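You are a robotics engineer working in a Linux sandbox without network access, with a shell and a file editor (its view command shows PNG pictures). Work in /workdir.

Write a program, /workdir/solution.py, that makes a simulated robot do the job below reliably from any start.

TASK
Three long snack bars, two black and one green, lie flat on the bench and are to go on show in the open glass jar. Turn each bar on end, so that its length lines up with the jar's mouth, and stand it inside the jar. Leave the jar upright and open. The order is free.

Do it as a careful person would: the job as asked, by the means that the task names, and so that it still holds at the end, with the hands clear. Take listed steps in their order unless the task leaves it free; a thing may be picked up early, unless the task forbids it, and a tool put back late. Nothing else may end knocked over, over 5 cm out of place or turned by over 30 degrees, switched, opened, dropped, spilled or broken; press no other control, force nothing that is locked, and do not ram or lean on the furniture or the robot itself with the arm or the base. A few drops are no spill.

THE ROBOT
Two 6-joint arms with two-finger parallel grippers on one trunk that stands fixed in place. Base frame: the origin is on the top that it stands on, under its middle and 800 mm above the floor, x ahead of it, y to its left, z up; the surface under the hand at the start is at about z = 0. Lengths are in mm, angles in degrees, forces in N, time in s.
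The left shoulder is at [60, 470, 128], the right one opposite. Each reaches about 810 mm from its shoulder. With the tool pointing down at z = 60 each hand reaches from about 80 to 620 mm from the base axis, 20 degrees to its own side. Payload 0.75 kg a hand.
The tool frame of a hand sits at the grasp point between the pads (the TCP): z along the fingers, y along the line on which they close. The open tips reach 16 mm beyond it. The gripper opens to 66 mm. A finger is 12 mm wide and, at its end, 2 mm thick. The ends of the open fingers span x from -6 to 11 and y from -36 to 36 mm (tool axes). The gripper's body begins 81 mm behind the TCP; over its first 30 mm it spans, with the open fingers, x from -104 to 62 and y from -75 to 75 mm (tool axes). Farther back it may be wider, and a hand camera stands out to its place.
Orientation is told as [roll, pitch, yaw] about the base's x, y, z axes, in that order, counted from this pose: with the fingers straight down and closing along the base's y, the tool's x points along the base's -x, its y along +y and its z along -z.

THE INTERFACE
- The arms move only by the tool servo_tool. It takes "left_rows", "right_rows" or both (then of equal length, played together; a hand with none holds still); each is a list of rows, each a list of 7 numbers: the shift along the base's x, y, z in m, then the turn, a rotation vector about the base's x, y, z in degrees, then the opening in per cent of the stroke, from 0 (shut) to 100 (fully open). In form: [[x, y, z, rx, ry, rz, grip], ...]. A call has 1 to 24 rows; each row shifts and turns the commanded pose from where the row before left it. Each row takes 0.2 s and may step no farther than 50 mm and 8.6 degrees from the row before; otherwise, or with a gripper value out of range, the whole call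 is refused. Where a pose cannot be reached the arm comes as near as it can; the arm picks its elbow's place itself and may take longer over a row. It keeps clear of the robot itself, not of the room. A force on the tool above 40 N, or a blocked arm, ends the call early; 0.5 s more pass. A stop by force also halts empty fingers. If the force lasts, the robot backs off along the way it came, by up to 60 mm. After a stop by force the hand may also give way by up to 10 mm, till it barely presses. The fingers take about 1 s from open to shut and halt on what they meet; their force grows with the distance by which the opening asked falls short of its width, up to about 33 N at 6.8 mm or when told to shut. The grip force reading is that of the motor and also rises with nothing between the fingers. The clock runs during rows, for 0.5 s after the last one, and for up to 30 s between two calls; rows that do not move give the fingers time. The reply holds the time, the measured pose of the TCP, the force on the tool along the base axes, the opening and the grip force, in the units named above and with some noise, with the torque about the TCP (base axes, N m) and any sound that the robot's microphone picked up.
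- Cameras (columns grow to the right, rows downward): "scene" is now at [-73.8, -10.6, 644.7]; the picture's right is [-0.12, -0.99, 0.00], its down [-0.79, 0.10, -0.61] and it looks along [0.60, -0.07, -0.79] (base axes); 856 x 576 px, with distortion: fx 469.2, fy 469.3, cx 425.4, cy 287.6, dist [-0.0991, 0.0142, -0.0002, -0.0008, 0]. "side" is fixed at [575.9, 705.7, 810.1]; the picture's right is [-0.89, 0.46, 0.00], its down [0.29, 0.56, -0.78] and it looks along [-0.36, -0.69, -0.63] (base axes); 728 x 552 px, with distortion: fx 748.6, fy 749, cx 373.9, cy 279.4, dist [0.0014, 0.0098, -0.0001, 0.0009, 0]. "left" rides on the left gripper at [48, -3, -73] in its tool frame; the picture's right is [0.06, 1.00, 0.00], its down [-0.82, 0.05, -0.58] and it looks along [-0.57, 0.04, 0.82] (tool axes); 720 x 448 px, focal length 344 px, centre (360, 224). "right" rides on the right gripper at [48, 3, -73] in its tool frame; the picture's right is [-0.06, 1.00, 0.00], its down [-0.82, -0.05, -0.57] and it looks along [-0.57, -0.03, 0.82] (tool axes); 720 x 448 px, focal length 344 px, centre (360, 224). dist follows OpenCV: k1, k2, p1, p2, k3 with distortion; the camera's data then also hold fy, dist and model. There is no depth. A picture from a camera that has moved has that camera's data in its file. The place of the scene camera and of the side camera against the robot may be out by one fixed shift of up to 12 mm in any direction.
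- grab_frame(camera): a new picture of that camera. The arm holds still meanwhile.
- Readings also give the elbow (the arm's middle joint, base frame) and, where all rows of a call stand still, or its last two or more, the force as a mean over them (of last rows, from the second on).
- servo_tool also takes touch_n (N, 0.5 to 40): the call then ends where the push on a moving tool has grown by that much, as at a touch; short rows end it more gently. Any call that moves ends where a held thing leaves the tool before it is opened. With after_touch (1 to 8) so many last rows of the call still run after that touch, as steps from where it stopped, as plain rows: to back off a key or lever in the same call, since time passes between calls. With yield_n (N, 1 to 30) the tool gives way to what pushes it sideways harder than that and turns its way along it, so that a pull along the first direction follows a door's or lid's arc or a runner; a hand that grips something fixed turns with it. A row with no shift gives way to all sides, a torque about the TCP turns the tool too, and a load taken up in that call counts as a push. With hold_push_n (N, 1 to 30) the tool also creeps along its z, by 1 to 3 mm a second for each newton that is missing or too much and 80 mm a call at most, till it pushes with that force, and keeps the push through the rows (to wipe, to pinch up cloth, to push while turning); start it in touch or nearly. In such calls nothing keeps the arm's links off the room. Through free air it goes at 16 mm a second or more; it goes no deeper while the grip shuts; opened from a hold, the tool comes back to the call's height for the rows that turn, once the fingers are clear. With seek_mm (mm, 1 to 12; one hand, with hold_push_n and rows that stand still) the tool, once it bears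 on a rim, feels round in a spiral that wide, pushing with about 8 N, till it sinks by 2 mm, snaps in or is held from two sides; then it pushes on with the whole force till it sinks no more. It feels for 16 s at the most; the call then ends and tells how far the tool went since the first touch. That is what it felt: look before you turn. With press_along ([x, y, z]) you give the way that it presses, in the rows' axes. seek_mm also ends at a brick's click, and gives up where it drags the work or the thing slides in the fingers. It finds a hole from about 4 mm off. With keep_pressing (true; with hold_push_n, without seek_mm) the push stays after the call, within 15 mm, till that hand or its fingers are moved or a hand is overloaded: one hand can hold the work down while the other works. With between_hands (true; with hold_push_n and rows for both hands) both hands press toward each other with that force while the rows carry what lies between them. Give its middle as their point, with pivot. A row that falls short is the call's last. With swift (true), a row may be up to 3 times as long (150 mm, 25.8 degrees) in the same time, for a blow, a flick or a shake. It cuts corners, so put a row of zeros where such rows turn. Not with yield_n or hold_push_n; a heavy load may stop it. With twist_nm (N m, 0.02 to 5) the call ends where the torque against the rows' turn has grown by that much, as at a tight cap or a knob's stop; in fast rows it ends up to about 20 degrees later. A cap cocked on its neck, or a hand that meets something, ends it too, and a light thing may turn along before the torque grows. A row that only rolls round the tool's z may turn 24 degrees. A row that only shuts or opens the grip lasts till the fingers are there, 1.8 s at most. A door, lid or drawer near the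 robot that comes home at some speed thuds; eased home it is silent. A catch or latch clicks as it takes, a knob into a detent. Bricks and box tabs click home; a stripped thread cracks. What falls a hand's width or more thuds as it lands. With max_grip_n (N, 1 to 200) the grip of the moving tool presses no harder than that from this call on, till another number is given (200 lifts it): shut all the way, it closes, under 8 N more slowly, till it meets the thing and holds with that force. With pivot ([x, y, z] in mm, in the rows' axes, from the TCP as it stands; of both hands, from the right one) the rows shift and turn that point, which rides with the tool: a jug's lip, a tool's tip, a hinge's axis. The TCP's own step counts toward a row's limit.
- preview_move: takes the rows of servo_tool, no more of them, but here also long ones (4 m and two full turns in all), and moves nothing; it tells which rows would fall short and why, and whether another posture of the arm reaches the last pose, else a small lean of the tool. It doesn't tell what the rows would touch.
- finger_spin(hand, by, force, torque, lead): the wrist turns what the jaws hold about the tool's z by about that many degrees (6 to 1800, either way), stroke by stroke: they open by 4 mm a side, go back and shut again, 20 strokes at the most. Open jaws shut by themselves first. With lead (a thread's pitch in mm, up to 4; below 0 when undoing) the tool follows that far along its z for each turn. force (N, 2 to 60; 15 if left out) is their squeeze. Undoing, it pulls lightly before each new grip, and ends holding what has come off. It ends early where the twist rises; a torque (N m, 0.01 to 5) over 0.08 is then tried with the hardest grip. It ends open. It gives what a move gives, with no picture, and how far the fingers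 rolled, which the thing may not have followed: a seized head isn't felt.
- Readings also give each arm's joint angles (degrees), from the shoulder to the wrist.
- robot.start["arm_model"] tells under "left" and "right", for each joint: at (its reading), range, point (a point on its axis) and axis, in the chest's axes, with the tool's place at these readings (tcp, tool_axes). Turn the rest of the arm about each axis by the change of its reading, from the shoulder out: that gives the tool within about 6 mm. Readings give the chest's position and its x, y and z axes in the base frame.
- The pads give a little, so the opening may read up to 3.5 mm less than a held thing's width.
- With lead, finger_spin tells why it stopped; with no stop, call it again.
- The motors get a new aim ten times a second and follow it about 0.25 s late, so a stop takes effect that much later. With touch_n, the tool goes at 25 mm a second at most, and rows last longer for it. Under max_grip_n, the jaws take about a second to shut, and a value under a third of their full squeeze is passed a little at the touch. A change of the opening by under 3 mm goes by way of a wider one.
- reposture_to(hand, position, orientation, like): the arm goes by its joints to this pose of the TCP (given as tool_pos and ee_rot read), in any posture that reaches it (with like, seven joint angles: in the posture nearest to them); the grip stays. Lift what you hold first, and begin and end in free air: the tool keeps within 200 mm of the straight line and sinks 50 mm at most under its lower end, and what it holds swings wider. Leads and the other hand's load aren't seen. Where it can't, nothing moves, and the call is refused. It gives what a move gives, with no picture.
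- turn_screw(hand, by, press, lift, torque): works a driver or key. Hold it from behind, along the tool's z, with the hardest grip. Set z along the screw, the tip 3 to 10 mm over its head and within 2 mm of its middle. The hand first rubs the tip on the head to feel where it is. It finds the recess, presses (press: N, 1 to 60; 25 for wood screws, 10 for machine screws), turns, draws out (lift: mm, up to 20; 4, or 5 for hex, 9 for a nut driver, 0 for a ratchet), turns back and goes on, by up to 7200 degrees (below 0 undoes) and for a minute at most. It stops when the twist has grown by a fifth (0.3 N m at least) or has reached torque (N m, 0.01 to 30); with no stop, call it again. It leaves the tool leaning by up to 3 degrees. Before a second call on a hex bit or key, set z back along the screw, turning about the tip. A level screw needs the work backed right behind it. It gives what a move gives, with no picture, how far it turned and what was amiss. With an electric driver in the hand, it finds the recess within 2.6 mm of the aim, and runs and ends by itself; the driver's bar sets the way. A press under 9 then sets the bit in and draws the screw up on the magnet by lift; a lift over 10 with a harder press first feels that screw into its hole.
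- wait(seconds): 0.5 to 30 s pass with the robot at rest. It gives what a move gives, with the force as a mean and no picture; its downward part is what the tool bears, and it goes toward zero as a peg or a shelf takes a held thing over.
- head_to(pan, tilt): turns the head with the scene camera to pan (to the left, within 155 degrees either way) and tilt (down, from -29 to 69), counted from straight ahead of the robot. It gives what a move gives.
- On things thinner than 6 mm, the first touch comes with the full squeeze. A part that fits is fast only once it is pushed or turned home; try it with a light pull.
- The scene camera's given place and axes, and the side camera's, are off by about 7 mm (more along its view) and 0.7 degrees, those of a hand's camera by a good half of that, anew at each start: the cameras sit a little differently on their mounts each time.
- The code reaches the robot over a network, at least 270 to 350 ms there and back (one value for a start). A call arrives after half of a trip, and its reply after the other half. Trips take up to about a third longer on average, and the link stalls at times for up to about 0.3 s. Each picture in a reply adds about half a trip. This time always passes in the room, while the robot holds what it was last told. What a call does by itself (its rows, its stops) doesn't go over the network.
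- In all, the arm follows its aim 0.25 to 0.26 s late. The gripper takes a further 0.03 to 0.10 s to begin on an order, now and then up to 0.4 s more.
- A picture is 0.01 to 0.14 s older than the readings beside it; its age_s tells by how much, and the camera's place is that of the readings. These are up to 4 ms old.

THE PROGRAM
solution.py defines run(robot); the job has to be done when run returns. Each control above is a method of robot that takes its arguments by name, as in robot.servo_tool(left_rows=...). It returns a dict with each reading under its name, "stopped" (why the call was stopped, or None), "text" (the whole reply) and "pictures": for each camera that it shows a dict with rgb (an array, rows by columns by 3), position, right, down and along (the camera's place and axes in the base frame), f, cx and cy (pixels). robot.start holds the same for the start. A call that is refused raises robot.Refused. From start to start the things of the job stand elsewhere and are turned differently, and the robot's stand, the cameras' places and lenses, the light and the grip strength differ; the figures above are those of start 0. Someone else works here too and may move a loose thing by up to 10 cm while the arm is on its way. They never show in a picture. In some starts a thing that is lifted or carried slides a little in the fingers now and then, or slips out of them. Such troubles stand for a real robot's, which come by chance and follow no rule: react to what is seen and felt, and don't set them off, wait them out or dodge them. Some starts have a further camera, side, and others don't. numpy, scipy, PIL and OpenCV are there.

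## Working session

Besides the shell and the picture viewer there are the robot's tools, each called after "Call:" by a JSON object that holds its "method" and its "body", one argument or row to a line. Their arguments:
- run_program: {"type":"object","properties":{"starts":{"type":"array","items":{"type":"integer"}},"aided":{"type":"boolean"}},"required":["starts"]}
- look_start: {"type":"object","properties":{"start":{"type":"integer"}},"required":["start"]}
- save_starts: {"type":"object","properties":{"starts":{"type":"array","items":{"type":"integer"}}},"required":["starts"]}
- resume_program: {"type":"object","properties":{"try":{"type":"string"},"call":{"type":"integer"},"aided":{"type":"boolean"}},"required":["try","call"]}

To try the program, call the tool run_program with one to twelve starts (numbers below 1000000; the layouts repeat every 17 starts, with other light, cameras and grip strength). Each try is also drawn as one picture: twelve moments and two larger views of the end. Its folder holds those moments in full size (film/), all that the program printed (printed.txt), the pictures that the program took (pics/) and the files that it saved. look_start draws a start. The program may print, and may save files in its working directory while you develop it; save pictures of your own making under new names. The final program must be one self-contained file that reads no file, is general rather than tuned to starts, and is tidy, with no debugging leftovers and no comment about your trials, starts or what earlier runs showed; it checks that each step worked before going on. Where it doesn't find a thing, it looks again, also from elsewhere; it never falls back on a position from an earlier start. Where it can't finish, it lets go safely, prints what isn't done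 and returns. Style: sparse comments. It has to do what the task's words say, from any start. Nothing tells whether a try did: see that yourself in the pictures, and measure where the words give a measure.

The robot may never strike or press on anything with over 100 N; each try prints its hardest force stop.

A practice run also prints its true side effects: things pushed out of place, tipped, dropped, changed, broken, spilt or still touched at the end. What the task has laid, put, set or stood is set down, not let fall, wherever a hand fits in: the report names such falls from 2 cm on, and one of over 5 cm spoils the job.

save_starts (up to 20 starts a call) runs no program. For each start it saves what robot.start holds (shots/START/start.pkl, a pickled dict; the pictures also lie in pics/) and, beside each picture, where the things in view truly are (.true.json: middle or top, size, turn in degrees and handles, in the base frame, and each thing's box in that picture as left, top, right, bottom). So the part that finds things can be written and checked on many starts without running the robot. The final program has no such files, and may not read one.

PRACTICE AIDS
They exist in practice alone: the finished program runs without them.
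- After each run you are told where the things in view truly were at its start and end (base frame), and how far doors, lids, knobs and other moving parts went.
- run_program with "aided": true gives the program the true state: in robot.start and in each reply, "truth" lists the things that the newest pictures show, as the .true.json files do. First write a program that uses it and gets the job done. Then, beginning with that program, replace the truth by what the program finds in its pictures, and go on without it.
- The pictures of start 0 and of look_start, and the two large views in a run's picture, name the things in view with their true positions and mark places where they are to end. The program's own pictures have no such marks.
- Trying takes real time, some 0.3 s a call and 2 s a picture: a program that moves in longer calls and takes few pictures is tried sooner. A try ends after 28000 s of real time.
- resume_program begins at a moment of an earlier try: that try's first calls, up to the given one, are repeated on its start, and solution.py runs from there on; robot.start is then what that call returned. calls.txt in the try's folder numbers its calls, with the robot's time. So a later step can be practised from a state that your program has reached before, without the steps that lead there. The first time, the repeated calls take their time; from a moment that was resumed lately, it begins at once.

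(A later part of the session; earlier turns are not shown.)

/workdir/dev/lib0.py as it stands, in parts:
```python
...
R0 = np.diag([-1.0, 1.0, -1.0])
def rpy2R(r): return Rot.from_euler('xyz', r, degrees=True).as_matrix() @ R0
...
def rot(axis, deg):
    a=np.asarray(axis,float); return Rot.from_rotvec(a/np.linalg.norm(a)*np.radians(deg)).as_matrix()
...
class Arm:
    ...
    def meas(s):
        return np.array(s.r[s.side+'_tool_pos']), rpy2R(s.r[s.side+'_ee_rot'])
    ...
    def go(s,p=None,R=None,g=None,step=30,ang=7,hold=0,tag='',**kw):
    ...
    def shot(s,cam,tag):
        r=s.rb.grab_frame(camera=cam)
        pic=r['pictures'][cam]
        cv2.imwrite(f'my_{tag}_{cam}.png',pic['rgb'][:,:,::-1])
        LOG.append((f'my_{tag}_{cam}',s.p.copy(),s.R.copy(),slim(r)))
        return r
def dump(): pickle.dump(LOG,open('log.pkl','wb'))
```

View /workdir/pics/z.png

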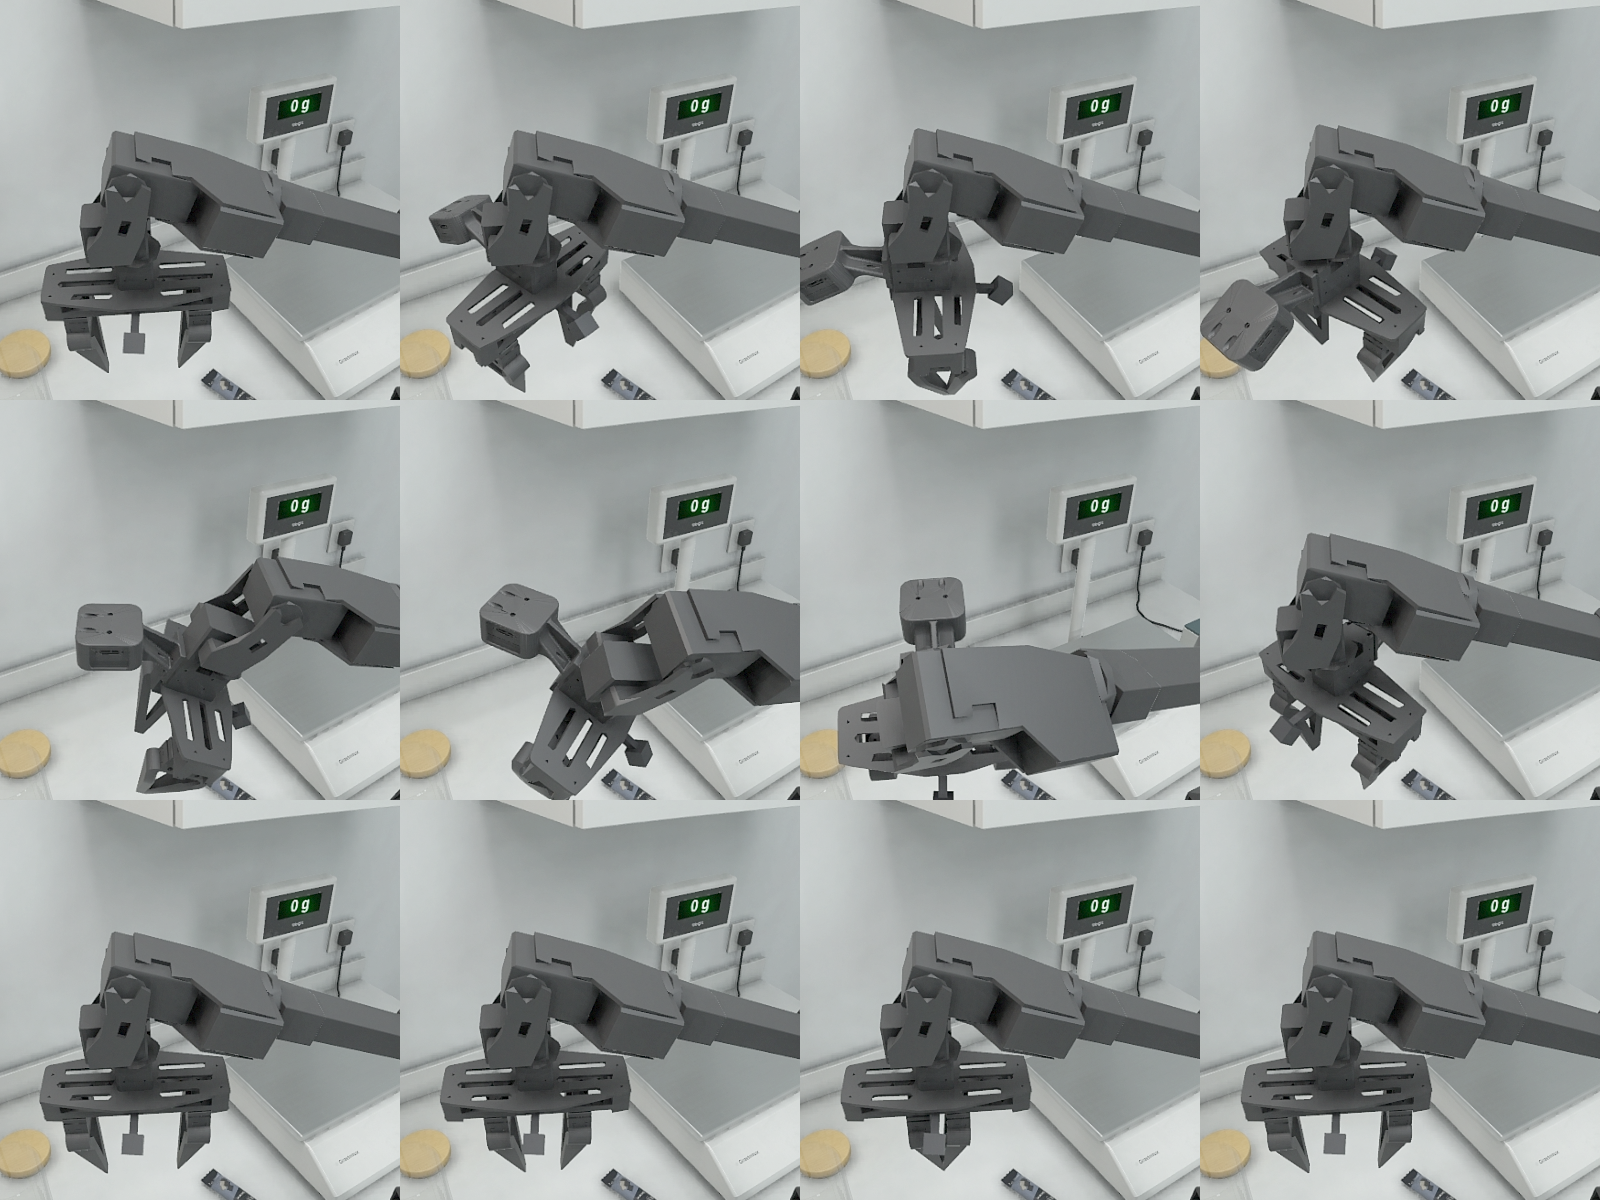

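```bash
cd /workdir/dev; cat > kin.py <<'E'
SGN={'left':-1.0,'right':1.0}
T0=np.array([[0,0,1.],[0,1,0],[-1,0,0]])
LO=np.array([-175,-104,2,-175,-105,-175.]); HI=np.array([175,70,178,175,126,175.])
def Rx(a): return rot([1,0,0],a)
def Ry(a): return rot([0,1,0],a)
def Rz(a): return rot([0,0,1],a)
def fk(side,q,full=False):
    s=SGN[side]; S=np.array([60,-470*s,128.])
    A=Rz(s*q[0])@Ry(q[1]); E=S+A@[60,0,300]
    B=A@Ry(q[2]-90); W=E+B@[300,0,0]
    C=B@Rx(s*q[3])@Ry(q[4])@Rx(s*q[5])
    p=W+C@[200,0,0]
    return (p,C@T0,S,E,W) if full else (p,C@T0)
def ik(side,p,R):
    s=SGN[side]; S=np.array([60,-470*s,128.])
    W=np.asarray(p)-200*R[:,2]-S
    a=np.hypot(60,300); off=np.degrees(np.arctan2(60,300))
    r=np.hypot(W[0],W[1]); d=np.hypot(r,W[2])
    c=(d*d-a*a-300**2)/(2*a*300)
    if abs(c)>1: return []
    bend=np.degrees(np.arccos(c))
    az=np.degrees(np.arctan2(W[1],W[0]))
    q2=np.degrees(np.arctan2(r,W[2]))-np.degrees(np.arctan2(300*np.sin(np.radians(bend)),a+300*c))-off
    q4=bend+off
    M=(Rz(az)@Ry(q2+q4-90)).T@R@T0.T
    out=[]
    for f in (1,-1):
        q6=f*np.degrees(np.arccos(np.clip(M[0,0],-1,1)))
        q5=np.degrees(np.arctan2(f*M[1,0],-f*M[2,0]))
        q7=np.degrees(np.arctan2(f*M[0,1],f*M[0,2]))
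        q=np.array([s*az,q2,q4,s*q5,q6,s*q7])
        if (q>=LO).all() and (q<=HI).all(): out.append(q)
    return out
def q6of(r,side): q=r[side+'_joint angles']; return np.array(q[:2]+q[3:])
def q7of(q): return [float(v) for v in (q[0],q[1],0,q[2],q[3],q[4],q[5])]
def toolR(az,tilt,roll=0):
    return Rz(az)@Ry(-tilt)@R0@Rz(roll)
E
cat > t.py <<'E'
exec(open('lib0.py').read()); exec(open('kin.py').read())
L=pickle.load(open('../runs/002_start0/log.pkl','rb'))
for tag,p,R,r in L:
    if 'right_tool_pos' not in r: continue
    for side in ('right','left')[:1+(tag=='first')]:
        q=q6of(r,side); P,Q=fk(side,q)
        print(tag,(P-r[side+'_tool_pos']).round(1),np.degrees(Rot.from_matrix(Q@rpy2R(r[side+'_ee_rot']).T).as_rotvec()).round(1), [(x-q).round(1) for x in ik(side,r[side+'_tool_pos'],rpy2R(r[side+'_ee_rot']))][:1])
print([ (k,v) for k,v in L[-1][3]['pictures']['right'].items()])
E
python3 t.py
```

```text
first [ 0.2 -0.   0.1] [-0.  0. -0.] [array([ 0. , -0. ,  0.1, -0. , -0. , -0. ])]
first [ 0.3 -0.2 -0.3] [-0.  -0.  -0.2] [array([-0. , -0. , -0. , -0. ,  0.1,  0.1])]
still [ 0.5  0.4 -0.3] [ 0. -0. -0.] [array([ 0. , -0.1,  0. , -0. ,  0.1, -0. ])]
still [ 0.3  0.1 -0.2] [ 0. -0. -0.] [array([ 0. , -0. , -0. , -0. ,  0.1, -0. ])]
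still [ 0.3  0.2 -0.2] [ 0. -0. -0.] [array([ 0. , -0. , -0. , -0. ,  0.1, -0. ])]
g0 [ 0.3  0.3 -0.6] [-0.   0.1 -0.1] [array([ 0. , -0.1, -0. , -0. ,  0.1, -0. ])]
g1 [-0.   0.3 -0.6] [-0.1  0.1  0. ] [array([ 0. , -0.1, -0. , -0.1, -0. ,  0. ])]
g2 [ 0.1  0.2 -0.2] [-0.1  0.   0.1] [array([-0. , -0.1,  0.1,  0. , -0. ,  0.1])]
g3 [ 0.1  0.3 -0.1] [-0.1  0.   0. ] [array([-0. , -0.1,  0.1,  0. , -0.1,  0. ])]
g4 [-0.1  0.7 -0.2] [-0.1  0.1  0.1] [array([-0. , -0.2,  0.1, -0.1, -0.1,  0.1])]
g5 [ 0.2  0.4 -0.3] [-0.   0.1  0.1] [array([ 0.1, -0.1,  0. , -0.1,  0.1,  0.1])]
g6 [ 0.   0.4 -0.2] [0.  0.  0.1] [array([-0. , -0. ,  0. , -0. ,  0.1,  0.1])]
g7 [-0.1  0.7 -0.3] [ 0.1 -0.   0.1] [array([-0.1, -0. , -0. ,  0. ,  0.1,  0.1])]
g8 [-0.2  0.6 -0.6] [-0.   0.2  0.1] [array([ 0. , -0.1,  0. , -0.1, -0. ,  0. ])]
g9 [-0.   0.5 -0.2] [0.  0.1 0. ] [array([-0. , -0.1,  0.1, -0.1,  0. ,  0. ])]
g10 [ 0.1  0.7 -0.5] [0.  0.1 0. ] [array([-0. , -0.1,  0. , -0.1,  0.1,  0. ])]
g11 [ 0.1  0.5 -0.7] [0.  0.1 0. ] [array([ 0. , -0.1, -0.1, -0.1,  0.1,  0. ])]
[('position', array([ 160.4, -140. ,  398.9])), ('right', array([ 0.5494,  0.8355, -0.0134])), ('down', array([ 0.6805, -0.4381,  0.5874])), ('along', array([ 0.4848, -0.3318, -0.8093])), ('f', 344.1), ('cx', 360.0), ('cy', 224.0), ('age_s', 0.039)]
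```

```bash
cd /workdir/dev; cat > e2.py <<'E'
def bars(r): return [(t['name'][:3],t['centre'],t['yaw'],t['tilt'],t['foot_top_z']) for t in r['truth'] if t['name'] in('sesame bar','pea stick pack','glass storage jar')]
def run(robot):
    a=Arm(robot,'right')
    robot.head_to(pan=-15,tilt=40)
    P=np.array([130,-50,480.])
    a.go([200,-150,400],toolR(80,50),tag='via')
    los=P+[0,-50,0]-np.array([-65,-20,660]); los/=np.linalg.norm(los)
    z=np.array([0,1.,0]); z-=los*(los@z); z/=np.linalg.norm(z)
    x=los; R=np.c_[x,np.cross(z,x),z]
    k=0
    for roll,g in [(0,100),(0,50),(0,0),(90,0),(90,100)]:
        a.go(P,R@Rz(roll),g=g,hold=3,tag=f's{k}'); a.shot('scene',f's{k}'); k+=1
    a.go([200,-150,400],toolR(80,50),g=100,tag='via')
    robot.head_to(pan=-45,tilt=52)
    c=np.array([293,-361,10.]); u=np.array([np.cos(np.radians(16)),np.sin(np.radians(16)),0])
    G=c-u*48
    a.go(G+[0,0,150],toolR(16,0),tag='above'); a.shot('right','above')
    a.go(G+[0,0,40],tag='low'); a.shot('right','low')
    a.go(G+[0,0,14],step=10,tag='down'); a.shot('right','down')
    a.go(g=0,hold=4,tag='shut',max_grip_n=6); r=a.shot('right','shut'); print(bars(r))
    a.go(G+[0,0,125],step=15,tag='lift'); r=a.shot('scene','lift'); print(bars(r)); a.shot('right','lift')
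    for f in (4,3,2,1.5,1):
        a.go(hold=8,tag=f'f{f}',max_grip_n=f); r=a.shot('scene',f'f{f}'); print(bars(r))
    a.shot('right','end'); a.shot('side','end')
    dump()
E
cat lib0.py kin.py e2.py > ../solution.py
```

```text
(no output)
```

Call:
{"method": "run_program", "body": {
  "starts": [0],
  "aided": true
}}

```text
start 0: the program ran to its end; ended at 62 s after 37 calls; force stops 0; side effects: none; picture: runs/003_start0/film.png
truly, at the start (base frame, mm): sesame bar middle [213.0, -105.0, 10.0], turned -85.0 degrees; glass storage jar middle [394.0, -43.0, 82.0], turned 170.0 degrees; pea stick pack middle [247.0, 219.0, 10.0], turned -143.0 degrees; sesame bar middle [293.0, -361.0, 10.0], turned 106.0 degrees; stock card middle [586.0, 530.0, 430.0], turned -90.0 degrees; purple tub lid middle [370.0, 364.0, 64.0], turned -90.0 degrees; green tub lid middle [230.0, 364.0, 64.0], turned -90.0 degrees; ink pad middle [606.0, 375.0, 438.0], turned -90.0 degrees; sweet scoop middle [300.0, 499.0, 21.0], turned 2.0 degrees; tub with the purple lid middle [370.0, 364.0, 33.0], turned -90.0 degrees; tub with the green lid middle [230.0, 364.0, 33.0], turned -90.0 degrees; tongs middle [326.0, 590.0, 15.0], turned 0.0 degrees; spray bottle middle [440.0, 750.0, 135.0], turned 0.0 degrees; tub with the white lid middle [606.0, 220.0, 463.0], turned -90.0 degrees; white tub lid middle [606.0, 220.0, 494.0], turned -90.0 degrees; steel mixing bowl middle [580.0, 394.0, 40.0], turned -90.0 degrees
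truly, at the end (base frame, mm): sesame bar middle [213.0, -105.0, 10.0], turned -85.0 degrees; glass storage jar middle [394.0, -43.0, 82.0], turned 170.0 degrees; pea stick pack middle [247.0, 219.0, 10.0], turned -143.0 degrees; sesame bar middle [297.0, -358.0, 10.0], turned 129.0 degrees; shop scale middle [370.0, -630.0, 210.0], turned -90.0 degrees; stock card middle [586.0, 530.0, 430.0], turned -90.0 degrees; purple tub lid middle [370.0, 364.0, 64.0], turned -90.0 degrees; green tub lid middle [230.0, 364.0, 64.0], turned -90.0 degrees; ink pad middle [606.0, 375.0, 438.0], turned -90.0 degrees; shop scale tare button middle [226.0, -690.0, 64.0], slid to -0.0 (shut 0.0, open 2.0); sweet scoop middle [300.0, 499.0, 21.0], turned 2.0 degrees; tub with the purple lid middle [370.0, 364.0, 33.0], turned -90.0 degrees; tongs middle [326.0, 590.0, 15.0], turned 0.0 degrees; spray bottle middle [440.0, 750.0, 135.0], turned 0.0 degrees; tub with the white lid middle [606.0, 220.0, 463.0], turned -90.0 degrees; white tub lid middle [606.0, 220.0, 494.0], turned -90.0 degrees
truly, parts that move: shop scale tare button slides from 0 (shut) to 2 (open) mm: -0 at the start, -0 to -0 on the way, -0 at the end
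, 0.9, 46.3, 9.6] None
[('ses', [213.0, -105.0, 10.0], -85.0, 0, [0.0, 20.0]), ('gla', [394.0, -43.0, 82.0], 170.0, 0, [0.0, 164.0]), ('pea', [247.0, 219.0, 10.0], -143.0, 0, [0.0, 20.0]), ('ses', [300.0, -357.0, 12.0], 129.0, 3, [-2.0, 26.0])]
lift t 43.0 cmd [ 246.9 -374.2  135. ] err [-3.8 -3.3 -2.5] rot [0.4 0.9 0.1] F [1.7, 0.4, -7.5] w 0.1 6.3 q [26.1, -26.1, 0.0, 133.8, 0.8, 73.0, 9.7] None
[('ses', [213.0, -105.0, 10.0], -85.0, 0, [0.0, 20.0]), ('gla', [394.0, -43.0, 82.0], 170.0, 0, [0.0, 164.0]), ('pea', [247.0, 219.0, 10.0], -143.0, 0, [0.0, 20.0]), ('ses', [297.0, -358.0, 10.0], 129.0, 0, [0.0, 20.0])]
f4 t 46.9 cmd [ 246.9 -374.2  135. ] err [-3.6 -3.2 -0.8] rot [0.4 0.7 0.1] F [3.2, 1.2, -6.5] w 0.1 6.0 q [26.1, -26.2, 0.0, 133.6, 0.8, 73.2, 9.7] None
[('ses', [213.0, -105.0, 10.0], -85.0, 0, [0.0, 20.0]), ('gla', [394.0, -43.0, 82.0], 170.0, 0, [0.0, 164.0]), ('pea', [247.0, 219.0, 10.0], -143.0, 0, [0.0, 20.0]), ('ses', [297.0, -358.0, 10.0], 129.0, 0, [0.0, 20.0])]
f3 t 50.2 cmd [ 246.9 -374.2  135. ] err [-3.3 -2.9 -0.1] rot [0.5 0.7 0.1] F [2.8, 1.5, -4.4] w 0.1 6.2 q [26.1, -26.3, 0.0, 133.5, 0.8, 73.2, 9.7] None
[('ses', [213.0, -105.0, 10.0], -85.0, 0, [0.0, 20.0]), ('gla', [394.0, -43.0, 82.0], 170.0, 0, [0.0, 164.0]), ('pea', [247.0, 219.0, 10.0], -143.0, 0, [0.0, 20.0]), ('ses', [297.0, -358.0, 10.0], 129.0, 0, [0.0, 20.0])]
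f2 t 53.4 cmd [ 246.9 -374.2  135. ] err [-3.1 -2.8  0.4] rot [0.6 0.6 0.1] F [2.1, -0.1, -4.2] w 0.1 5.2 q [26.1, -26.3, 0.0, 133.4, 0.8, 73.3, 9.7] None
[('ses', [213.0, -105.0, 10.0], -85.0, 0, [0.0, 20.0]), ('gla', [394.0, -43.0, 82.0], 170.0, 0, [0.0, 164.0]), ('pea', [247.0, 219.0, 10.0], -143.0, 0, [0.0, 20.0]), ('ses', [297.0, -358.0, 10.0], 129.0, 0, [0.0, 20.0])]
f1.5 t 56.7 cmd [ 246.9 -374.2  135. ] err [-2.9 -2.7  1. ] rot [0.6 0.5 0.1] F [2.3, 0.4, -2.9] w 0.1 6.0 q [26.1, -26.4, 0.0, 133.4, 0.8, 73.3, 9.8] None
[('ses', [213.0, -105.0, 10.0], -85.0, 0, [0.0, 20.0]), ('gla', [394.0, -43.0, 82.0], 170.0, 0, [0.0, 164.0]), ('pea', [247.0, 219.0, 10.0], -143.0, 0, [0.0, 20.0]), ('ses', [297.0, -358.0, 10.0], 129.0, 0, [0.0, 20.0])]
f1 t 59.9 cmd [ 246.9 -374.2  135. ] err [-2.8 -2.6  1.3] rot [0.6 0.5 0.1] F [1.7, 1.6, -2.1] w 0.1 6.1 q [26.1, -26.4, 0.0, 133.3, 0.7, 73.3, 9.8] None
[('ses', [213.0, -105.0, 10.0], -85.0, 0, [0.0, 20.0]), ('gla', [394.0, -43.0, 82.0], 170.0, 0, [0.0, 164.0]), ('pea', [247.0, 219.0, 10.0], -143.0, 0, [0.0, 20.0]), ('ses', [297.0, -358.0, 10.0], 129.0, 0, [0.0, 20.0])]
```

```bash
cd /workdir/runs/003_start0; head -14 printed.txt | cut -c1-230; python3 -c "
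import cv2,numpy as np
ims=[cv2.imread(f'my_s{k}_scene.png')[60:460,330:856] for k in (0,1,2,3)]
ims=[(255*(a/255.)**0.6).astype(np.uint8) for a in ims]
cv2.imwrite('/workdir/pics/z.png',np.vstack([np.hstack(ims[k:k+2]) for k in (0,2)]))
ims=[cv2.imread(f'my_{k}_right.png') for k in ('above','low','down','shut')]
cv2.imwrite('/workdir/pics/z2.png',np.vstack([np.hstack(ims[k:k+2]) for k in (0,2)]))
"
```

```text
via t 5.2 cmd [ 200. -150.  400.] err [ 1.7  1.9 -2.9] rot [-0.9  1.3  0.6] F [4.1, 7.8, 9.4] w 65.8 0.1 q [55.4, -24.7, 0.0, 94.6, 21.3, 65.9, -25.5] None
s0 t 8.3 cmd [130. -50. 480.] err [-0.4 -1.8 -1.8] rot [-1.1  0.1  0.6] F [0.8, -7.0, -4.8] w 65.8 0.0 q [82.6, -21.8, 0.0, 93.8, -8.6, 30.7, -40.2] None
s1 t 10.9 cmd [130. -50. 480.] err [-2.  -1.2 -1.3] rot [-1.   0.2  1.1] F [-0.2, -4.6, -2.3] w 32.9 0.0 q [82.6, -21.8, 0.0, 93.8, -7.8, 30.7, -41.0] None
s2 t 13.6 cmd [130. -50. 480.] err [-1.9 -1.1 -0.9] rot [-1.   0.2  1. ] F [1.4, -5.0, -2.8] w 0.0 25.9 q [82.6, -21.7, 0.0, 93.7, -7.9, 30.7, -41.0] None
s3 t 18.2 cmd [130. -50. 480.] err [-0.2  0.2  1.3] rot [ 0.4 -0.1  0.1] F [2.1, 0.9, 3.6] w 0.0 25.8 q [83.1, -21.7, 0.0, 94.2, -11.3, 29.0, 52.4] None
s4 t 21.1 cmd [130. -50. 480.] err [-0.7  0.4  0.8] rot [ 0.3 -0.1 -0.2] F [0.9, 1.8, 6.7] w 65.6 0.2 q [83.3, -21.7, 0.0, 94.3, -12.0, 29.0, 53.0] None
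via t 24.3 cmd [ 200. -150.  400.] err [ 0.2  3.4 -6.2] rot [-0.7  1.8  0.4] F [1.4, 3.8, -4.0] w 65.6 0.1 q [55.7, -24.9, 0.0, 95.5, 21.5, 65.2, -25.2] None
above t 29.3 cmd [ 246.9 -374.2  160. ] err [-2.8 -0.3  7.3] rot [ 1.  -0.7  0.5] F [-0.7, 0.7, 5.5] w 65.6 0.0 q [26.8, -28.8, 0.0, 128.9, 0.6, 78.8, 10.1] None
low t 31.5 cmd [ 246.9 -374.2   50. ] err [-1.8 -1.   8.2] rot [ 0.9 -0.8  0.1] F [1.5, 0.6, 5.7] w 65.6 0.0 q [26.6, -18.9, 0.0, 144.2, 0.6, 53.7, 10.1] None
down t 33.5 cmd [ 246.9 -374.2   24. ] err [-1.4 -1.5  6.9] rot [ 0.9 -0.8  0. ] F [0.5, 2.4, 5.4] w 65.6 0.0 q [26.5, -14.3, 0.0, 146.9, 0.6, 46.4, 10.0] None
shut t 40.1 cmd [ 246.9 -374.2   24. ] err [-3.3 -3.   4.4] rot [ 0.8 -0.2 -0.1] F [-1.2, -0.5, 3.5] w 0.1 6.1 q [26.2, -13.9, 0.0, 147.1, 0.9, 46.3, 9.6] None
[('ses', [213.0, -105.0, 10.0], -85.0, 0, [0.0, 20.0]), ('gla', [394.0, -43.0, 82.0], 170.0, 0, [0.0, 164.0]), ('pea', [247.0, 219.0, 10.0], -143.0, 0, [0.0, 20.0]), ('ses', [300.0, -357.0, 12.0], 129.0, 3, [-2.0, 26.0])]
lift t 43.0 cmd [ 246.9 -374.2  135. ] err [-3.8 -3.3 -2.5] rot [0.4 0.9 0.1] F [1.7, 0.4, -7.5] w 0.1 6.3 q [26.1, -26.1, 0.0, 133.8, 0.8, 73.0, 9.7] None
[('ses', [213.0, -105.0, 10.0], -85.0, 0, [0.0, 20.0]), ('gla', [394.0, -43.0, 82.0], 170.0, 0, [0.0, 164.0]), ('pea', [247.0, 219.0, 10.0], -143.0, 0, [0.0, 20.0]), ('ses', [297.0, -358.0, 10.0], 129.0, 0, [0.0, 20.0])]
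```

View /workdir/pics/z.png

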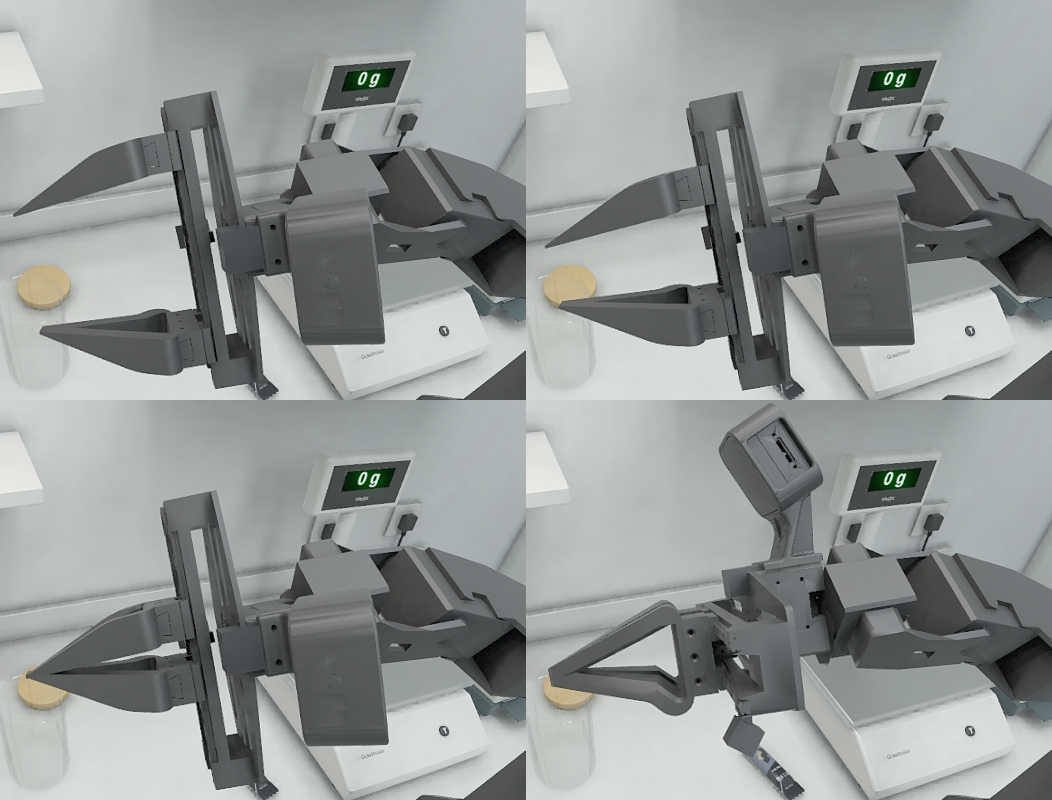

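View /workdir/pics/z2.png

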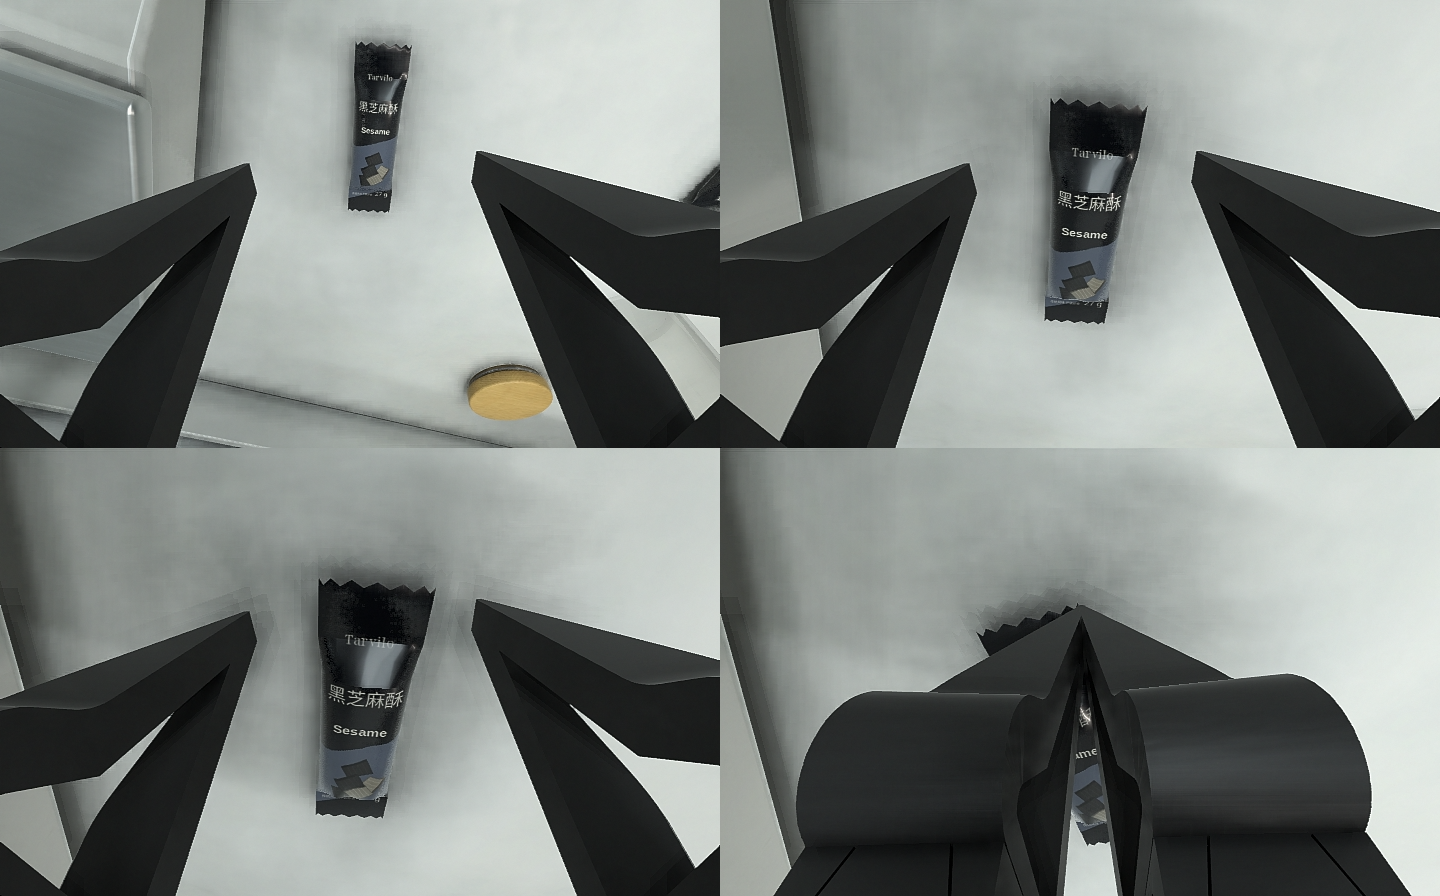

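```bash
cd /workdir/dev; cat >> lib0.py <<'E'
def bars(r,near=None):
    o=[(t['name'][:3],t['centre'],t['yaw'],t['tilt']) for t in r['truth'] if t['name'] in('sesame bar','pea stick pack','glass storage jar')]
    if near is not None: o=min(o,key=lambda t:np.linalg.norm(np.array(t[1])-near))
    return o
def settle(a,p,R=None,n=2,tag='settle',**kw):
    p=np.array(p,float); R=a.meas()[1] if R is None else R
    for i in range(n):
        m,Q=a.meas()
        a.go(a.p+(p-m),R@Q.T@a.R,tag=tag,**kw)
E
cat > e3.py <<'E'
def run(robot):
    a=Arm(robot,'right')
    robot.head_to(pan=-45,tilt=52)
    c=np.array([293,-361,10.]); u=np.array([np.cos(np.radians(16)),np.sin(np.radians(16)),0])
    R=toolR(16,0)
    a.go(c+[0,0,60],R,tag='above')
    a.go(c+[0,0,25],R,tag='above')
    for i in range(10): a.go(a.p+[0,0,-3],tag='dn')
    a.go(c+[0,0,30],R,tag='up')
    a.go(c+[0,0,-10],R,step=3,tag='touch',touch_n=4)
    a.p,a.R=a.meas()
    a.go(c+[0,0,30],R,tag='up')
    for o in (62,35,25,18,10,4):
        G=c-u*(62.5-o)
        settle(a,G+[0,0,9],R,tag=f'o{o}')
        a.go(g=0,hold=2,tag=f'shut{o}',max_grip_n=10); r=a.shot('right',f'shut{o}'); print(bars(r,c))
        a.go(g=80,hold=2,tag='open')
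    G=c-u*(62.5-12)
    settle(a,G+[0,0,9],R,tag=f'o')
    a.go(g=0,hold=2,tag=f'shut',max_grip_n=2)
    a.go(G+[0,0,125],step=15,tag='lift'); r=a.shot('scene','lift'); print(bars(r,c)); a.shot('right','lift')
    for f in (1,1):
        a.go(hold=8,tag=f'f{f}',max_grip_n=f); r=a.shot('scene',f'f{f}'); print(bars(r,c))
    a.shot('right','end'); a.shot('side','end')
    dump()
E
cat lib0.py kin.py e3.py > ../solution.py
```

```text
(no output)
```

Call:
{"method": "run_program", "body": {
  "starts": [0],
  "aided": true
}}

```text
start 0: the program ran to its end; ended at 96 s after 58 calls; force stops 0; side effects: none; picture: runs/004_start0/film.png
truly, at the start (base frame, mm): sesame bar middle [213.0, -105.0, 10.0], turned -85.0 degrees; glass storage jar middle [394.0, -43.0, 82.0], turned 170.0 degrees; pea stick pack middle [247.0, 219.0, 10.0], turned -143.0 degrees; sesame bar middle [293.0, -361.0, 10.0], turned 106.0 degrees; stock card middle [586.0, 530.0, 430.0], turned -90.0 degrees; purple tub lid middle [370.0, 364.0, 64.0], turned -90.0 degrees; green tub lid middle [230.0, 364.0, 64.0], turned -90.0 degrees; ink pad middle [606.0, 375.0, 438.0], turned -90.0 degrees; sweet scoop middle [300.0, 499.0, 21.0], turned 2.0 degrees; tub with the purple lid middle [370.0, 364.0, 33.0], turned -90.0 degrees; tub with the green lid middle [230.0, 364.0, 33.0], turned -90.0 degrees; tongs middle [326.0, 590.0, 15.0], turned 0.0 degrees; spray bottle middle [440.0, 750.0, 135.0], turned 0.0 degrees; tub with the white lid middle [606.0, 220.0, 463.0], turned -90.0 degrees; white tub lid middle [606.0, 220.0, 494.0], turned -90.0 degrees; steel mixing bowl middle [580.0, 394.0, 40.0], turned -90.0 degrees
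truly, at the end (base frame, mm): sesame bar middle [213.0, -105.0, 10.0], turned -85.0 degrees; glass storage jar middle [394.0, -43.0, 82.0], turned 170.0 degrees; pea stick pack middle [247.0, 219.0, 10.0], turned -143.0 degrees; sesame bar middle [181.0, -427.0, 10.0], turned 115.0 degrees; shop scale middle [370.0, -630.0, 210.0], turned -90.0 degrees; stock card middle [586.0, 530.0, 430.0], turned -90.0 degrees; purple tub lid middle [370.0, 364.0, 64.0], turned -90.0 degrees; green tub lid middle [230.0, 364.0, 64.0], turned -90.0 degrees; ink pad middle [606.0, 375.0, 438.0], turned -90.0 degrees; shop scale tare button middle [226.0, -690.0, 64.0], slid to -0.0 (shut 0.0, open 2.0); sweet scoop middle [300.0, 499.0, 21.0], turned 2.0 degrees; tub with the purple lid middle [370.0, 364.0, 33.0], turned -90.0 degrees; tongs middle [326.0, 590.0, 15.0], turned 0.0 degrees; spray bottle middle [440.0, 750.0, 135.0], turned 0.0 degrees; tub with the white lid middle [606.0, 220.0, 463.0], turned -90.0 degrees; white tub lid middle [606.0, 220.0, 494.0], turned -90.0 degrees
truly, parts that move: shop scale tare button slides from 0 (shut) to 2 (open) mm: -0 at the start, -0 to -0 on the way, -0 at the end
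 [27.1, -10.7, 0.0, 146.6, 0.1, 44.3, 11.0] None
o10 t 60.8 cmd [ 243.  -374.8   18.8] err [ 0.7  0.2 -0.1] rot [-0.5  0.2 -0.1] F [10.3, 3.4, -5.1] w 52.8 0.2 q [27.4, -11.5, 0.0, 147.4, 0.1, 44.3, 11.3] None
o10 t 61.8 cmd [ 241.8 -375.7   19.1] err [ 1.5  1.2 -0.2] rot [-0.5  0.3 -0.1] F [8.8, 6.0, -5.7] w 52.8 0.1 q [27.5, -11.6, 0.0, 147.4, 0.1, 44.3, 11.3] None
shut10 t 66.3 cmd [ 241.8 -375.7   19.1] err [0.2 0.5 0.7] rot [-0.3  0.1  0.1] F [9.5, 3.9, -5.0] w 0.0 5.2 q [27.3, -12.2, 0.0, 147.8, 0.2, 44.3, 11.0] None
('ses', [187.0, -425.0, 10.0], 116.0, 0)
open t 69.2 cmd [ 241.8 -375.7   19.1] err [ 0.2 -0.7  0.7] rot [-0.3  0.1  0.1] F [8.0, 2.5, -4.5] w 52.4 0.1 q [27.1, -12.3, 0.0, 147.9, 0.1, 44.3, 10.8] None
o4 t 70.3 cmd [ 236.6 -376.4   18.3] err [ 0.7 -0.1  0.7] rot [-0.3  0.1  0.3] F [10.1, 4.2, -2.8] w 52.4 0.0 q [27.8, -12.8, 0.0, 148.6, 0.1, 44.3, 11.5] None
o4 t 71.3 cmd [ 236.  -377.    18.3] err [ 0.1 -0.1  0. ] rot [-0.4  0.3  0.1] F [11.0, 5.1, -3.0] w 52.4 0.0 q [27.8, -12.9, 0.0, 148.8, 0.0, 44.2, 12.0] None
shut4 t 75.8 cmd [ 236.  -377.    18.3] err [-0.1 -0.5  0.1] rot [-0.4  0.3  0.2] F [5.1, 0.9, -4.4] w 0.0 14.8 q [27.8, -12.9, 0.0, 148.9, -0.1, 44.3, 12.0] None
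('ses', [181.0, -427.0, 10.0], 115.0, 0)
open t 78.4 cmd [ 236.  -377.    18.3] err [-0.4  0.   0.1] rot [-0.5  0.2 -0. ] F [6.4, 2.8, -5.3] w 52.1 0.1 q [28.1, -13.0, 0.0, 148.9, -0.3, 44.3, 12.6] None
o t 79.4 cmd [ 244.9 -375.    18.9] err [-3.1 -1.7  1.5] rot [-0.2 -0.2  0.3] F [-8.5, -2.9, 1.8] w 52.1 0.0 q [27.0, -12.7, 0.0, 148.1, 0.2, 44.2, 10.5] None
o t 80.6 cmd [ 247.5 -373.2   17.5] err [-1.1 -1.3  1.6] rot [-0.  -0.2 -0. ] F [-5.7, -4.1, 0.8] w 52.1 0.0 q [27.1, -11.2, 0.0, 147.0, 0.1, 44.2, 11.2] None
shut t 85.1 cmd [ 247.5 -373.2   17.5] err [-0.6 -0.4  2. ] rot [-0.1 -0.3  0.3] F [-4.7, -1.0, 0.3] w 0.3 0.0 q [27.3, -11.2, 0.0, 146.9, -0.1, 44.2, 11.4] None
lift t 87.5 cmd [ 244.5 -374.9  135. ] err [-0.5 -1.1 -4. ] rot [-0.7  0.7  0.1] F [1.7, -0.5, -8.1] w 0.3 0.1 q [27.2, -25.4, 0.0, 133.6, -0.1, 72.8, 11.3] None
('ses', [181.0, -427.0, 10.0], 115.0, 0)
f1 t 91.2 cmd [ 244.5 -374.9  135. ] err [-0.2 -0.6 -2.7] rot [-0.6  0.6  0.2] F [2.6, 0.5, -6.4] w 0.3 0.1 q [27.2, -25.5, 0.0, 133.4, -0.1, 72.9, 11.3] None
('ses', [181.0, -427.0, 10.0], 115.0, 0)
f1 t 94.4 cmd [ 244.5 -374.9  135. ] err [ 0.  -0.2 -2. ] rot [-0.6  0.5  0.2] F [4.1, 1.0, -5.0] w 0.3 0.0 q [27.2, -25.5, 0.0, 133.3, -0.1, 73.0, 11.3] None
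('ses', [181.0, -427.0, 10.0], 115.0, 0)
```

```bash
cd /workdir/runs; d=$(ls -d * | tail -1); echo $d; sed -e 's/ q \[[^]]*\]//' $d/printed.txt | cut -c1-200
```

```text
004_start0
above t 5.0 cmd [ 293. -361.   70.] err [-1.3 -1.9  6.8] rot [ 0.8 -0.3  0. ] F [0.2, 0.5, 5.6] w 65.8 0.1 None
above t 6.2 cmd [ 293. -361.   35.] err [-0.9 -2.4  6.4] rot [ 0.8 -0.2 -0.1] F [1.5, 1.1, 5.4] w 65.8 0.0 None
dn t 7.3 cmd [ 293. -361.   32.] err [-0.9 -2.4  6.5] rot [ 0.8 -0.3 -0.1] F [1.1, 1.1, 7.3] w 65.8 0.1 None
dn t 8.3 cmd [ 293. -361.   29.] err [-0.9 -2.2  6.6] rot [ 0.8 -0.3 -0.2] F [1.2, 0.9, 6.3] w 65.8 0.1 None
dn t 9.4 cmd [ 293. -361.   26.] err [-1.2 -2.2  6.1] rot [ 0.8 -0.2 -0.2] F [1.5, 1.0, 5.9] w 65.8 0.1 None
dn t 10.4 cmd [ 293. -361.   23.] err [-0.1 -2.   6. ] rot [ 0.8 -0.3 -0.2] F [1.8, 0.6, 7.2] w 65.8 0.0 None
dn t 11.4 cmd [ 293. -361.   20.] err [-0.6 -2.1  6.4] rot [ 0.8 -0.2 -0.2] F [1.5, 0.2, 6.1] w 65.8 0.1 None
dn t 12.5 cmd [ 293. -361.   17.] err [-0.9 -2.3  6.4] rot [ 0.9 -0.3 -0.2] F [2.5, -0.7, 6.2] w 65.8 0.1 None
dn t 13.5 cmd [ 293. -361.   14.] err [-0.7 -2.2  6.3] rot [ 0.8 -0.2 -0.2] F [1.1, 1.4, 6.3] w 65.8 0.0 None
dn t 14.6 cmd [ 293. -361.   11.] err [-0.8 -2.1  6.8] rot [ 0.9 -0.2 -0.2] F [1.0, 1.2, 6.2] w 65.8 0.2 None
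dn t 15.7 cmd [ 293. -361.    8.] err [-0.7 -1.8  9.4] rot [ 0.9 -0.4  0.4] F [-2.6, -0.8, 24.1] w 65.6 0.0 None
dn t 16.7 cmd [ 293. -361.    5.] err [-0.6 -1.6 12.3] rot [ 1.1 -0.4  0.8] F [-4.3, -3.5, 33.3] w 65.5 0.0 None
up t 18.0 cmd [ 293. -361.   40.] err [-6.3 -4.5 -3.5] rot [ 0.3  1.4 -0.1] F [0.2, -1.0, -9.1] w 66.0 0.0 None
touch t 19.8 cmd [ 293. -361.    0.] err [-3.  -2.8 36.3] rot [ 0.7  0.4 -0.2] F [0.6, -1.2, -1.3] w 66.0 0.1 stopped in row 5 (right hand): the force on the tool changed by as much as was asked; the 
up t 21.0 cmd [ 293. -361.   40.] err [-2.4 -1.1 -1. ] rot [-0.2  0.3  0. ] F [-3.2, -2.8, -2.4] w 66.0 0.0 None
o62 t 22.1 cmd [ 294.9 -360.    20. ] err [1.8 1.3 5.7] rot [ 0.1 -0.6 -0. ] F [2.0, 0.3, 5.8] w 66.0 0.1 None
o62 t 23.2 cmd [ 290.7 -362.5   13.3] err [1.9 1.5 5. ] rot [ 0.2 -0.8  0.1] F [0.6, 1.8, 6.7] w 66.0 0.1 None
shut62 t 28.9 cmd [ 290.7 -362.5   13.3] err [0.9 0.7 3.1] rot [ 0.1 -0.5  0.5] F [0.3, 2.2, 3.6] w 0.0 13.4 None
('ses', [211.0, -418.0, 10.0], 107.0, 0)
open t 31.7 cmd [ 290.7 -362.5   13.3] err [ 3.5 -5.   4.2] rot [-0.5 -0.9  0.5] F [-1.6, -9.3, 10.5] w 51.8 0.1 None
o35 t 32.8 cmd [ 263.1 -363.6   14.8] err [6.1 0.5 2.4] rot [-0.  -1.  -0.3] F [13.7, 3.6, 3.4] w 52.6 0.0 None
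o35 t 33.9 cmd [ 260.5 -369.    16.6] err [1.7 1.9 0.6] rot [-0.  -0.2  0.2] F [6.5, 4.7, -2.8] w 53.1 0.1 None
shut35 t 38.5 cmd [ 260.5 -369.    16.6] err [-0.3 -0.4  0.1] rot [-0.3  0.1  0.2] F [4.3, 1.9, -2.5] w 0.0 0.1 None
('ses', [204.0, -420.0, 10.0], 111.0, 0)
open t 41.1 cmd [ 260.5 -369.    16.6] err [ 0.2 -1.5  1. ] rot [-0.3  0.   0.2] F [3.4, -0.8, -0.3] w 53.2 0.1 None
o25 t 42.2 cmd [ 256.7 -369.9   18. ] err [ 1.5  0.1 -0.6] rot [-0.4  0.5  0.2] F [10.6, 3.0, -2.5] w 53.0 0.1 None
o25 t 43.2 cmd [ 255.5 -371.4   19.6] err [ 0.5 -0.1 -0.7] rot [-0.4  0.4  0.1] F [10.4, 4.0, -2.6] w 53.2 0.0 None
shut25 t 47.7 cmd [ 255.5 -371.4   19.6] err [ 0.1 -0.4 -0.1] rot [-0.2  0.   0.1] F [4.9, 1.4, -2.8] w 0.0 5.8 None
('ses', [200.0, -421.0, 10.0], 113.0, 0)
open t 50.3 cmd [ 255.5 -371.4   19.6] err [ 0.2 -0.6 -0.1] rot [-0.3  0.  -0.1] F [4.2, 0.3, -3.0] w 53.1 0.1 None
o18 t 51.3 cmd [ 250.  -372.7   19.1] err [ 2.4 -0.3  0.2] rot [-0.4 -0.1 -0.1] F [11.3, 4.5, -5.3] w 53.1 0.0 None
o18 t 52.5 cmd [ 247.8 -372.9   18.8] err [1.4 0.2 0.4] rot [-0.4 -0.1  0.1] F [10.4, 4.0, -5.1] w 53.1 0.1 None
shut18 t 57.0 cmd [ 247.8 -372.9   18.8] err [-0.3 -0.2  0.2] rot [-0.3  0.1  0.1] F [7.6, 2.9, -3.8] w 0.2 9.0 None
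('ses', [193.0, -423.0, 10.0], 115.0, 0)
open t 59.7 cmd [ 247.8 -372.9   18.8] err [-0.4 -0.7  0.2] rot [-0.4  0.1 -0.1] F [4.7, 0.5, -4.0] w 52.8 0.1 None
o10 t 60.8 cmd [ 243.  -374.8   18.8] err [ 0.7  0.2 -0.1] rot [-0.5  0.2 -0.1] F [10.3, 3.4, -5.1] w 52.8 0.2 None
o10 t 61.8 cmd [ 241.8 -375.7   19.1] err [ 1.5  1.2 -0.2] rot [-0.5  0.3 -0.1] F [8.8, 6.0, -5.7] w 52.8 0.1 None
shut10 t 66.3 cmd [ 241.8 -375.7   19.1] err [0.2 0.5 0.7] rot [-0.3  0.1  0.1] F [9.5, 3.9, -5.0] w 0.0 5.2 None
('ses', [187.0, -425.0, 10.0], 116.0, 0)
open t 69.2 cmd [ 241.8 -375.7   19.1] err [ 0.2 -0.7  0.7] rot [-0.3  0.1  0.1] F [8.0, 2.5, -4.5] w 52.4 0.1 None
o4 t 70.3 cmd [ 236.6 -376.4   18.3] err [ 0.7 -0.1  0.7] rot [-0.3  0.1  0.3] F [10.1, 4.2, -2.8] w 52.4 0.0 None
o4 t 71.3 cmd [ 236.  -377.    18.3] err [ 0.1 -0.1  0. ] rot [-0.4  0.3  0.1] F [11.0, 5.1, -3.0] w 52.4 0.0 None
shut4 t 75.8 cmd [ 236.  -377.    18.3] err [-0.1 -0.5  0.1] rot [-0.4  0.3  0.2] F [5.1, 0.9, -4.4] w 0.0 14.8 None
('ses', [181.0, -427.0, 10.0], 115.0, 0)
open t 78.4 cmd [ 236.  -377.    18.3] err [-0.4  0.   0.1] rot [-0.5  0.2 -0. ] F [6.4, 2.8, -5.3] w 52.1 0.1 None
o t 79.4 cmd [ 244.9 -375.    18.9] err [-3.1 -1.7  1.5] rot [-0.2 -0.2  0.3] F [-8.5, -2.9, 1.8] w 52.1 0.0 None
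o t 80.6 cmd [ 247.5 -373.2   17.5] err [-1.1 -1.3  1.6] rot [-0.  -0.2 -0. ] F [-5.7, -4.1, 0.8] w 52.1 0.0 None
shut t 85.1 cmd [ 247.5 -373.2   17.5] err [-0.6 -0.4  2. ] rot [-0.1 -0.3  0.3] F [-4.7, -1.0, 0.3] w 0.3 0.0 None
lift t 87.5 cmd [ 244.5 -374.9  135. ] err [-0.5 -1.1 -4. ] rot [-0.7  0.7  0.1] F [1.7, -0.5, -8.1] w 0.3 0.1 None
('ses', [181.0, -427.0, 10.0], 115.0, 0)
f1 t 91.2 cmd [ 244.5 -374.9  135. ] err [-0.2 -0.6 -2.7] rot [-0.6  0.6  0.2] F [2.6, 0.5, -6.4] w 0.3 0.1 None
('ses', [181.0, -427.0, 10.0], 115.0, 0)
f1 t 94.4 cmd [ 244.5 -374.9  135. ] err [ 0.  -0.2 -2. ] rot [-0.6  0.5  0.2] F [4.1, 1.0, -5.0] w 0.3 0.0 None
('ses', [181.0, -427.0, 10.0], 115.0, 0)
```

```bash
cd /workdir/runs/004_start0; ls film; python3 -c "
import cv2,numpy as np,glob
f=sorted(glob.glob('film/*'))
ims=[cv2.resize(cv2.imread(k),(600,400)) for k in f[1:5]]
cv2.imwrite('/workdir/pics/z.png',np.vstack([np.hstack(ims[k:k+2]) for k in (0,2)]))
"
```

```text
00_0s.png
01_6s.png
02_17s.png
03_22s.png
04_29s.png
05_48s.png
06_57s.png
07_76s.png
08_85s.png
09_88s.png
10_95s.png
11_96s.png
```

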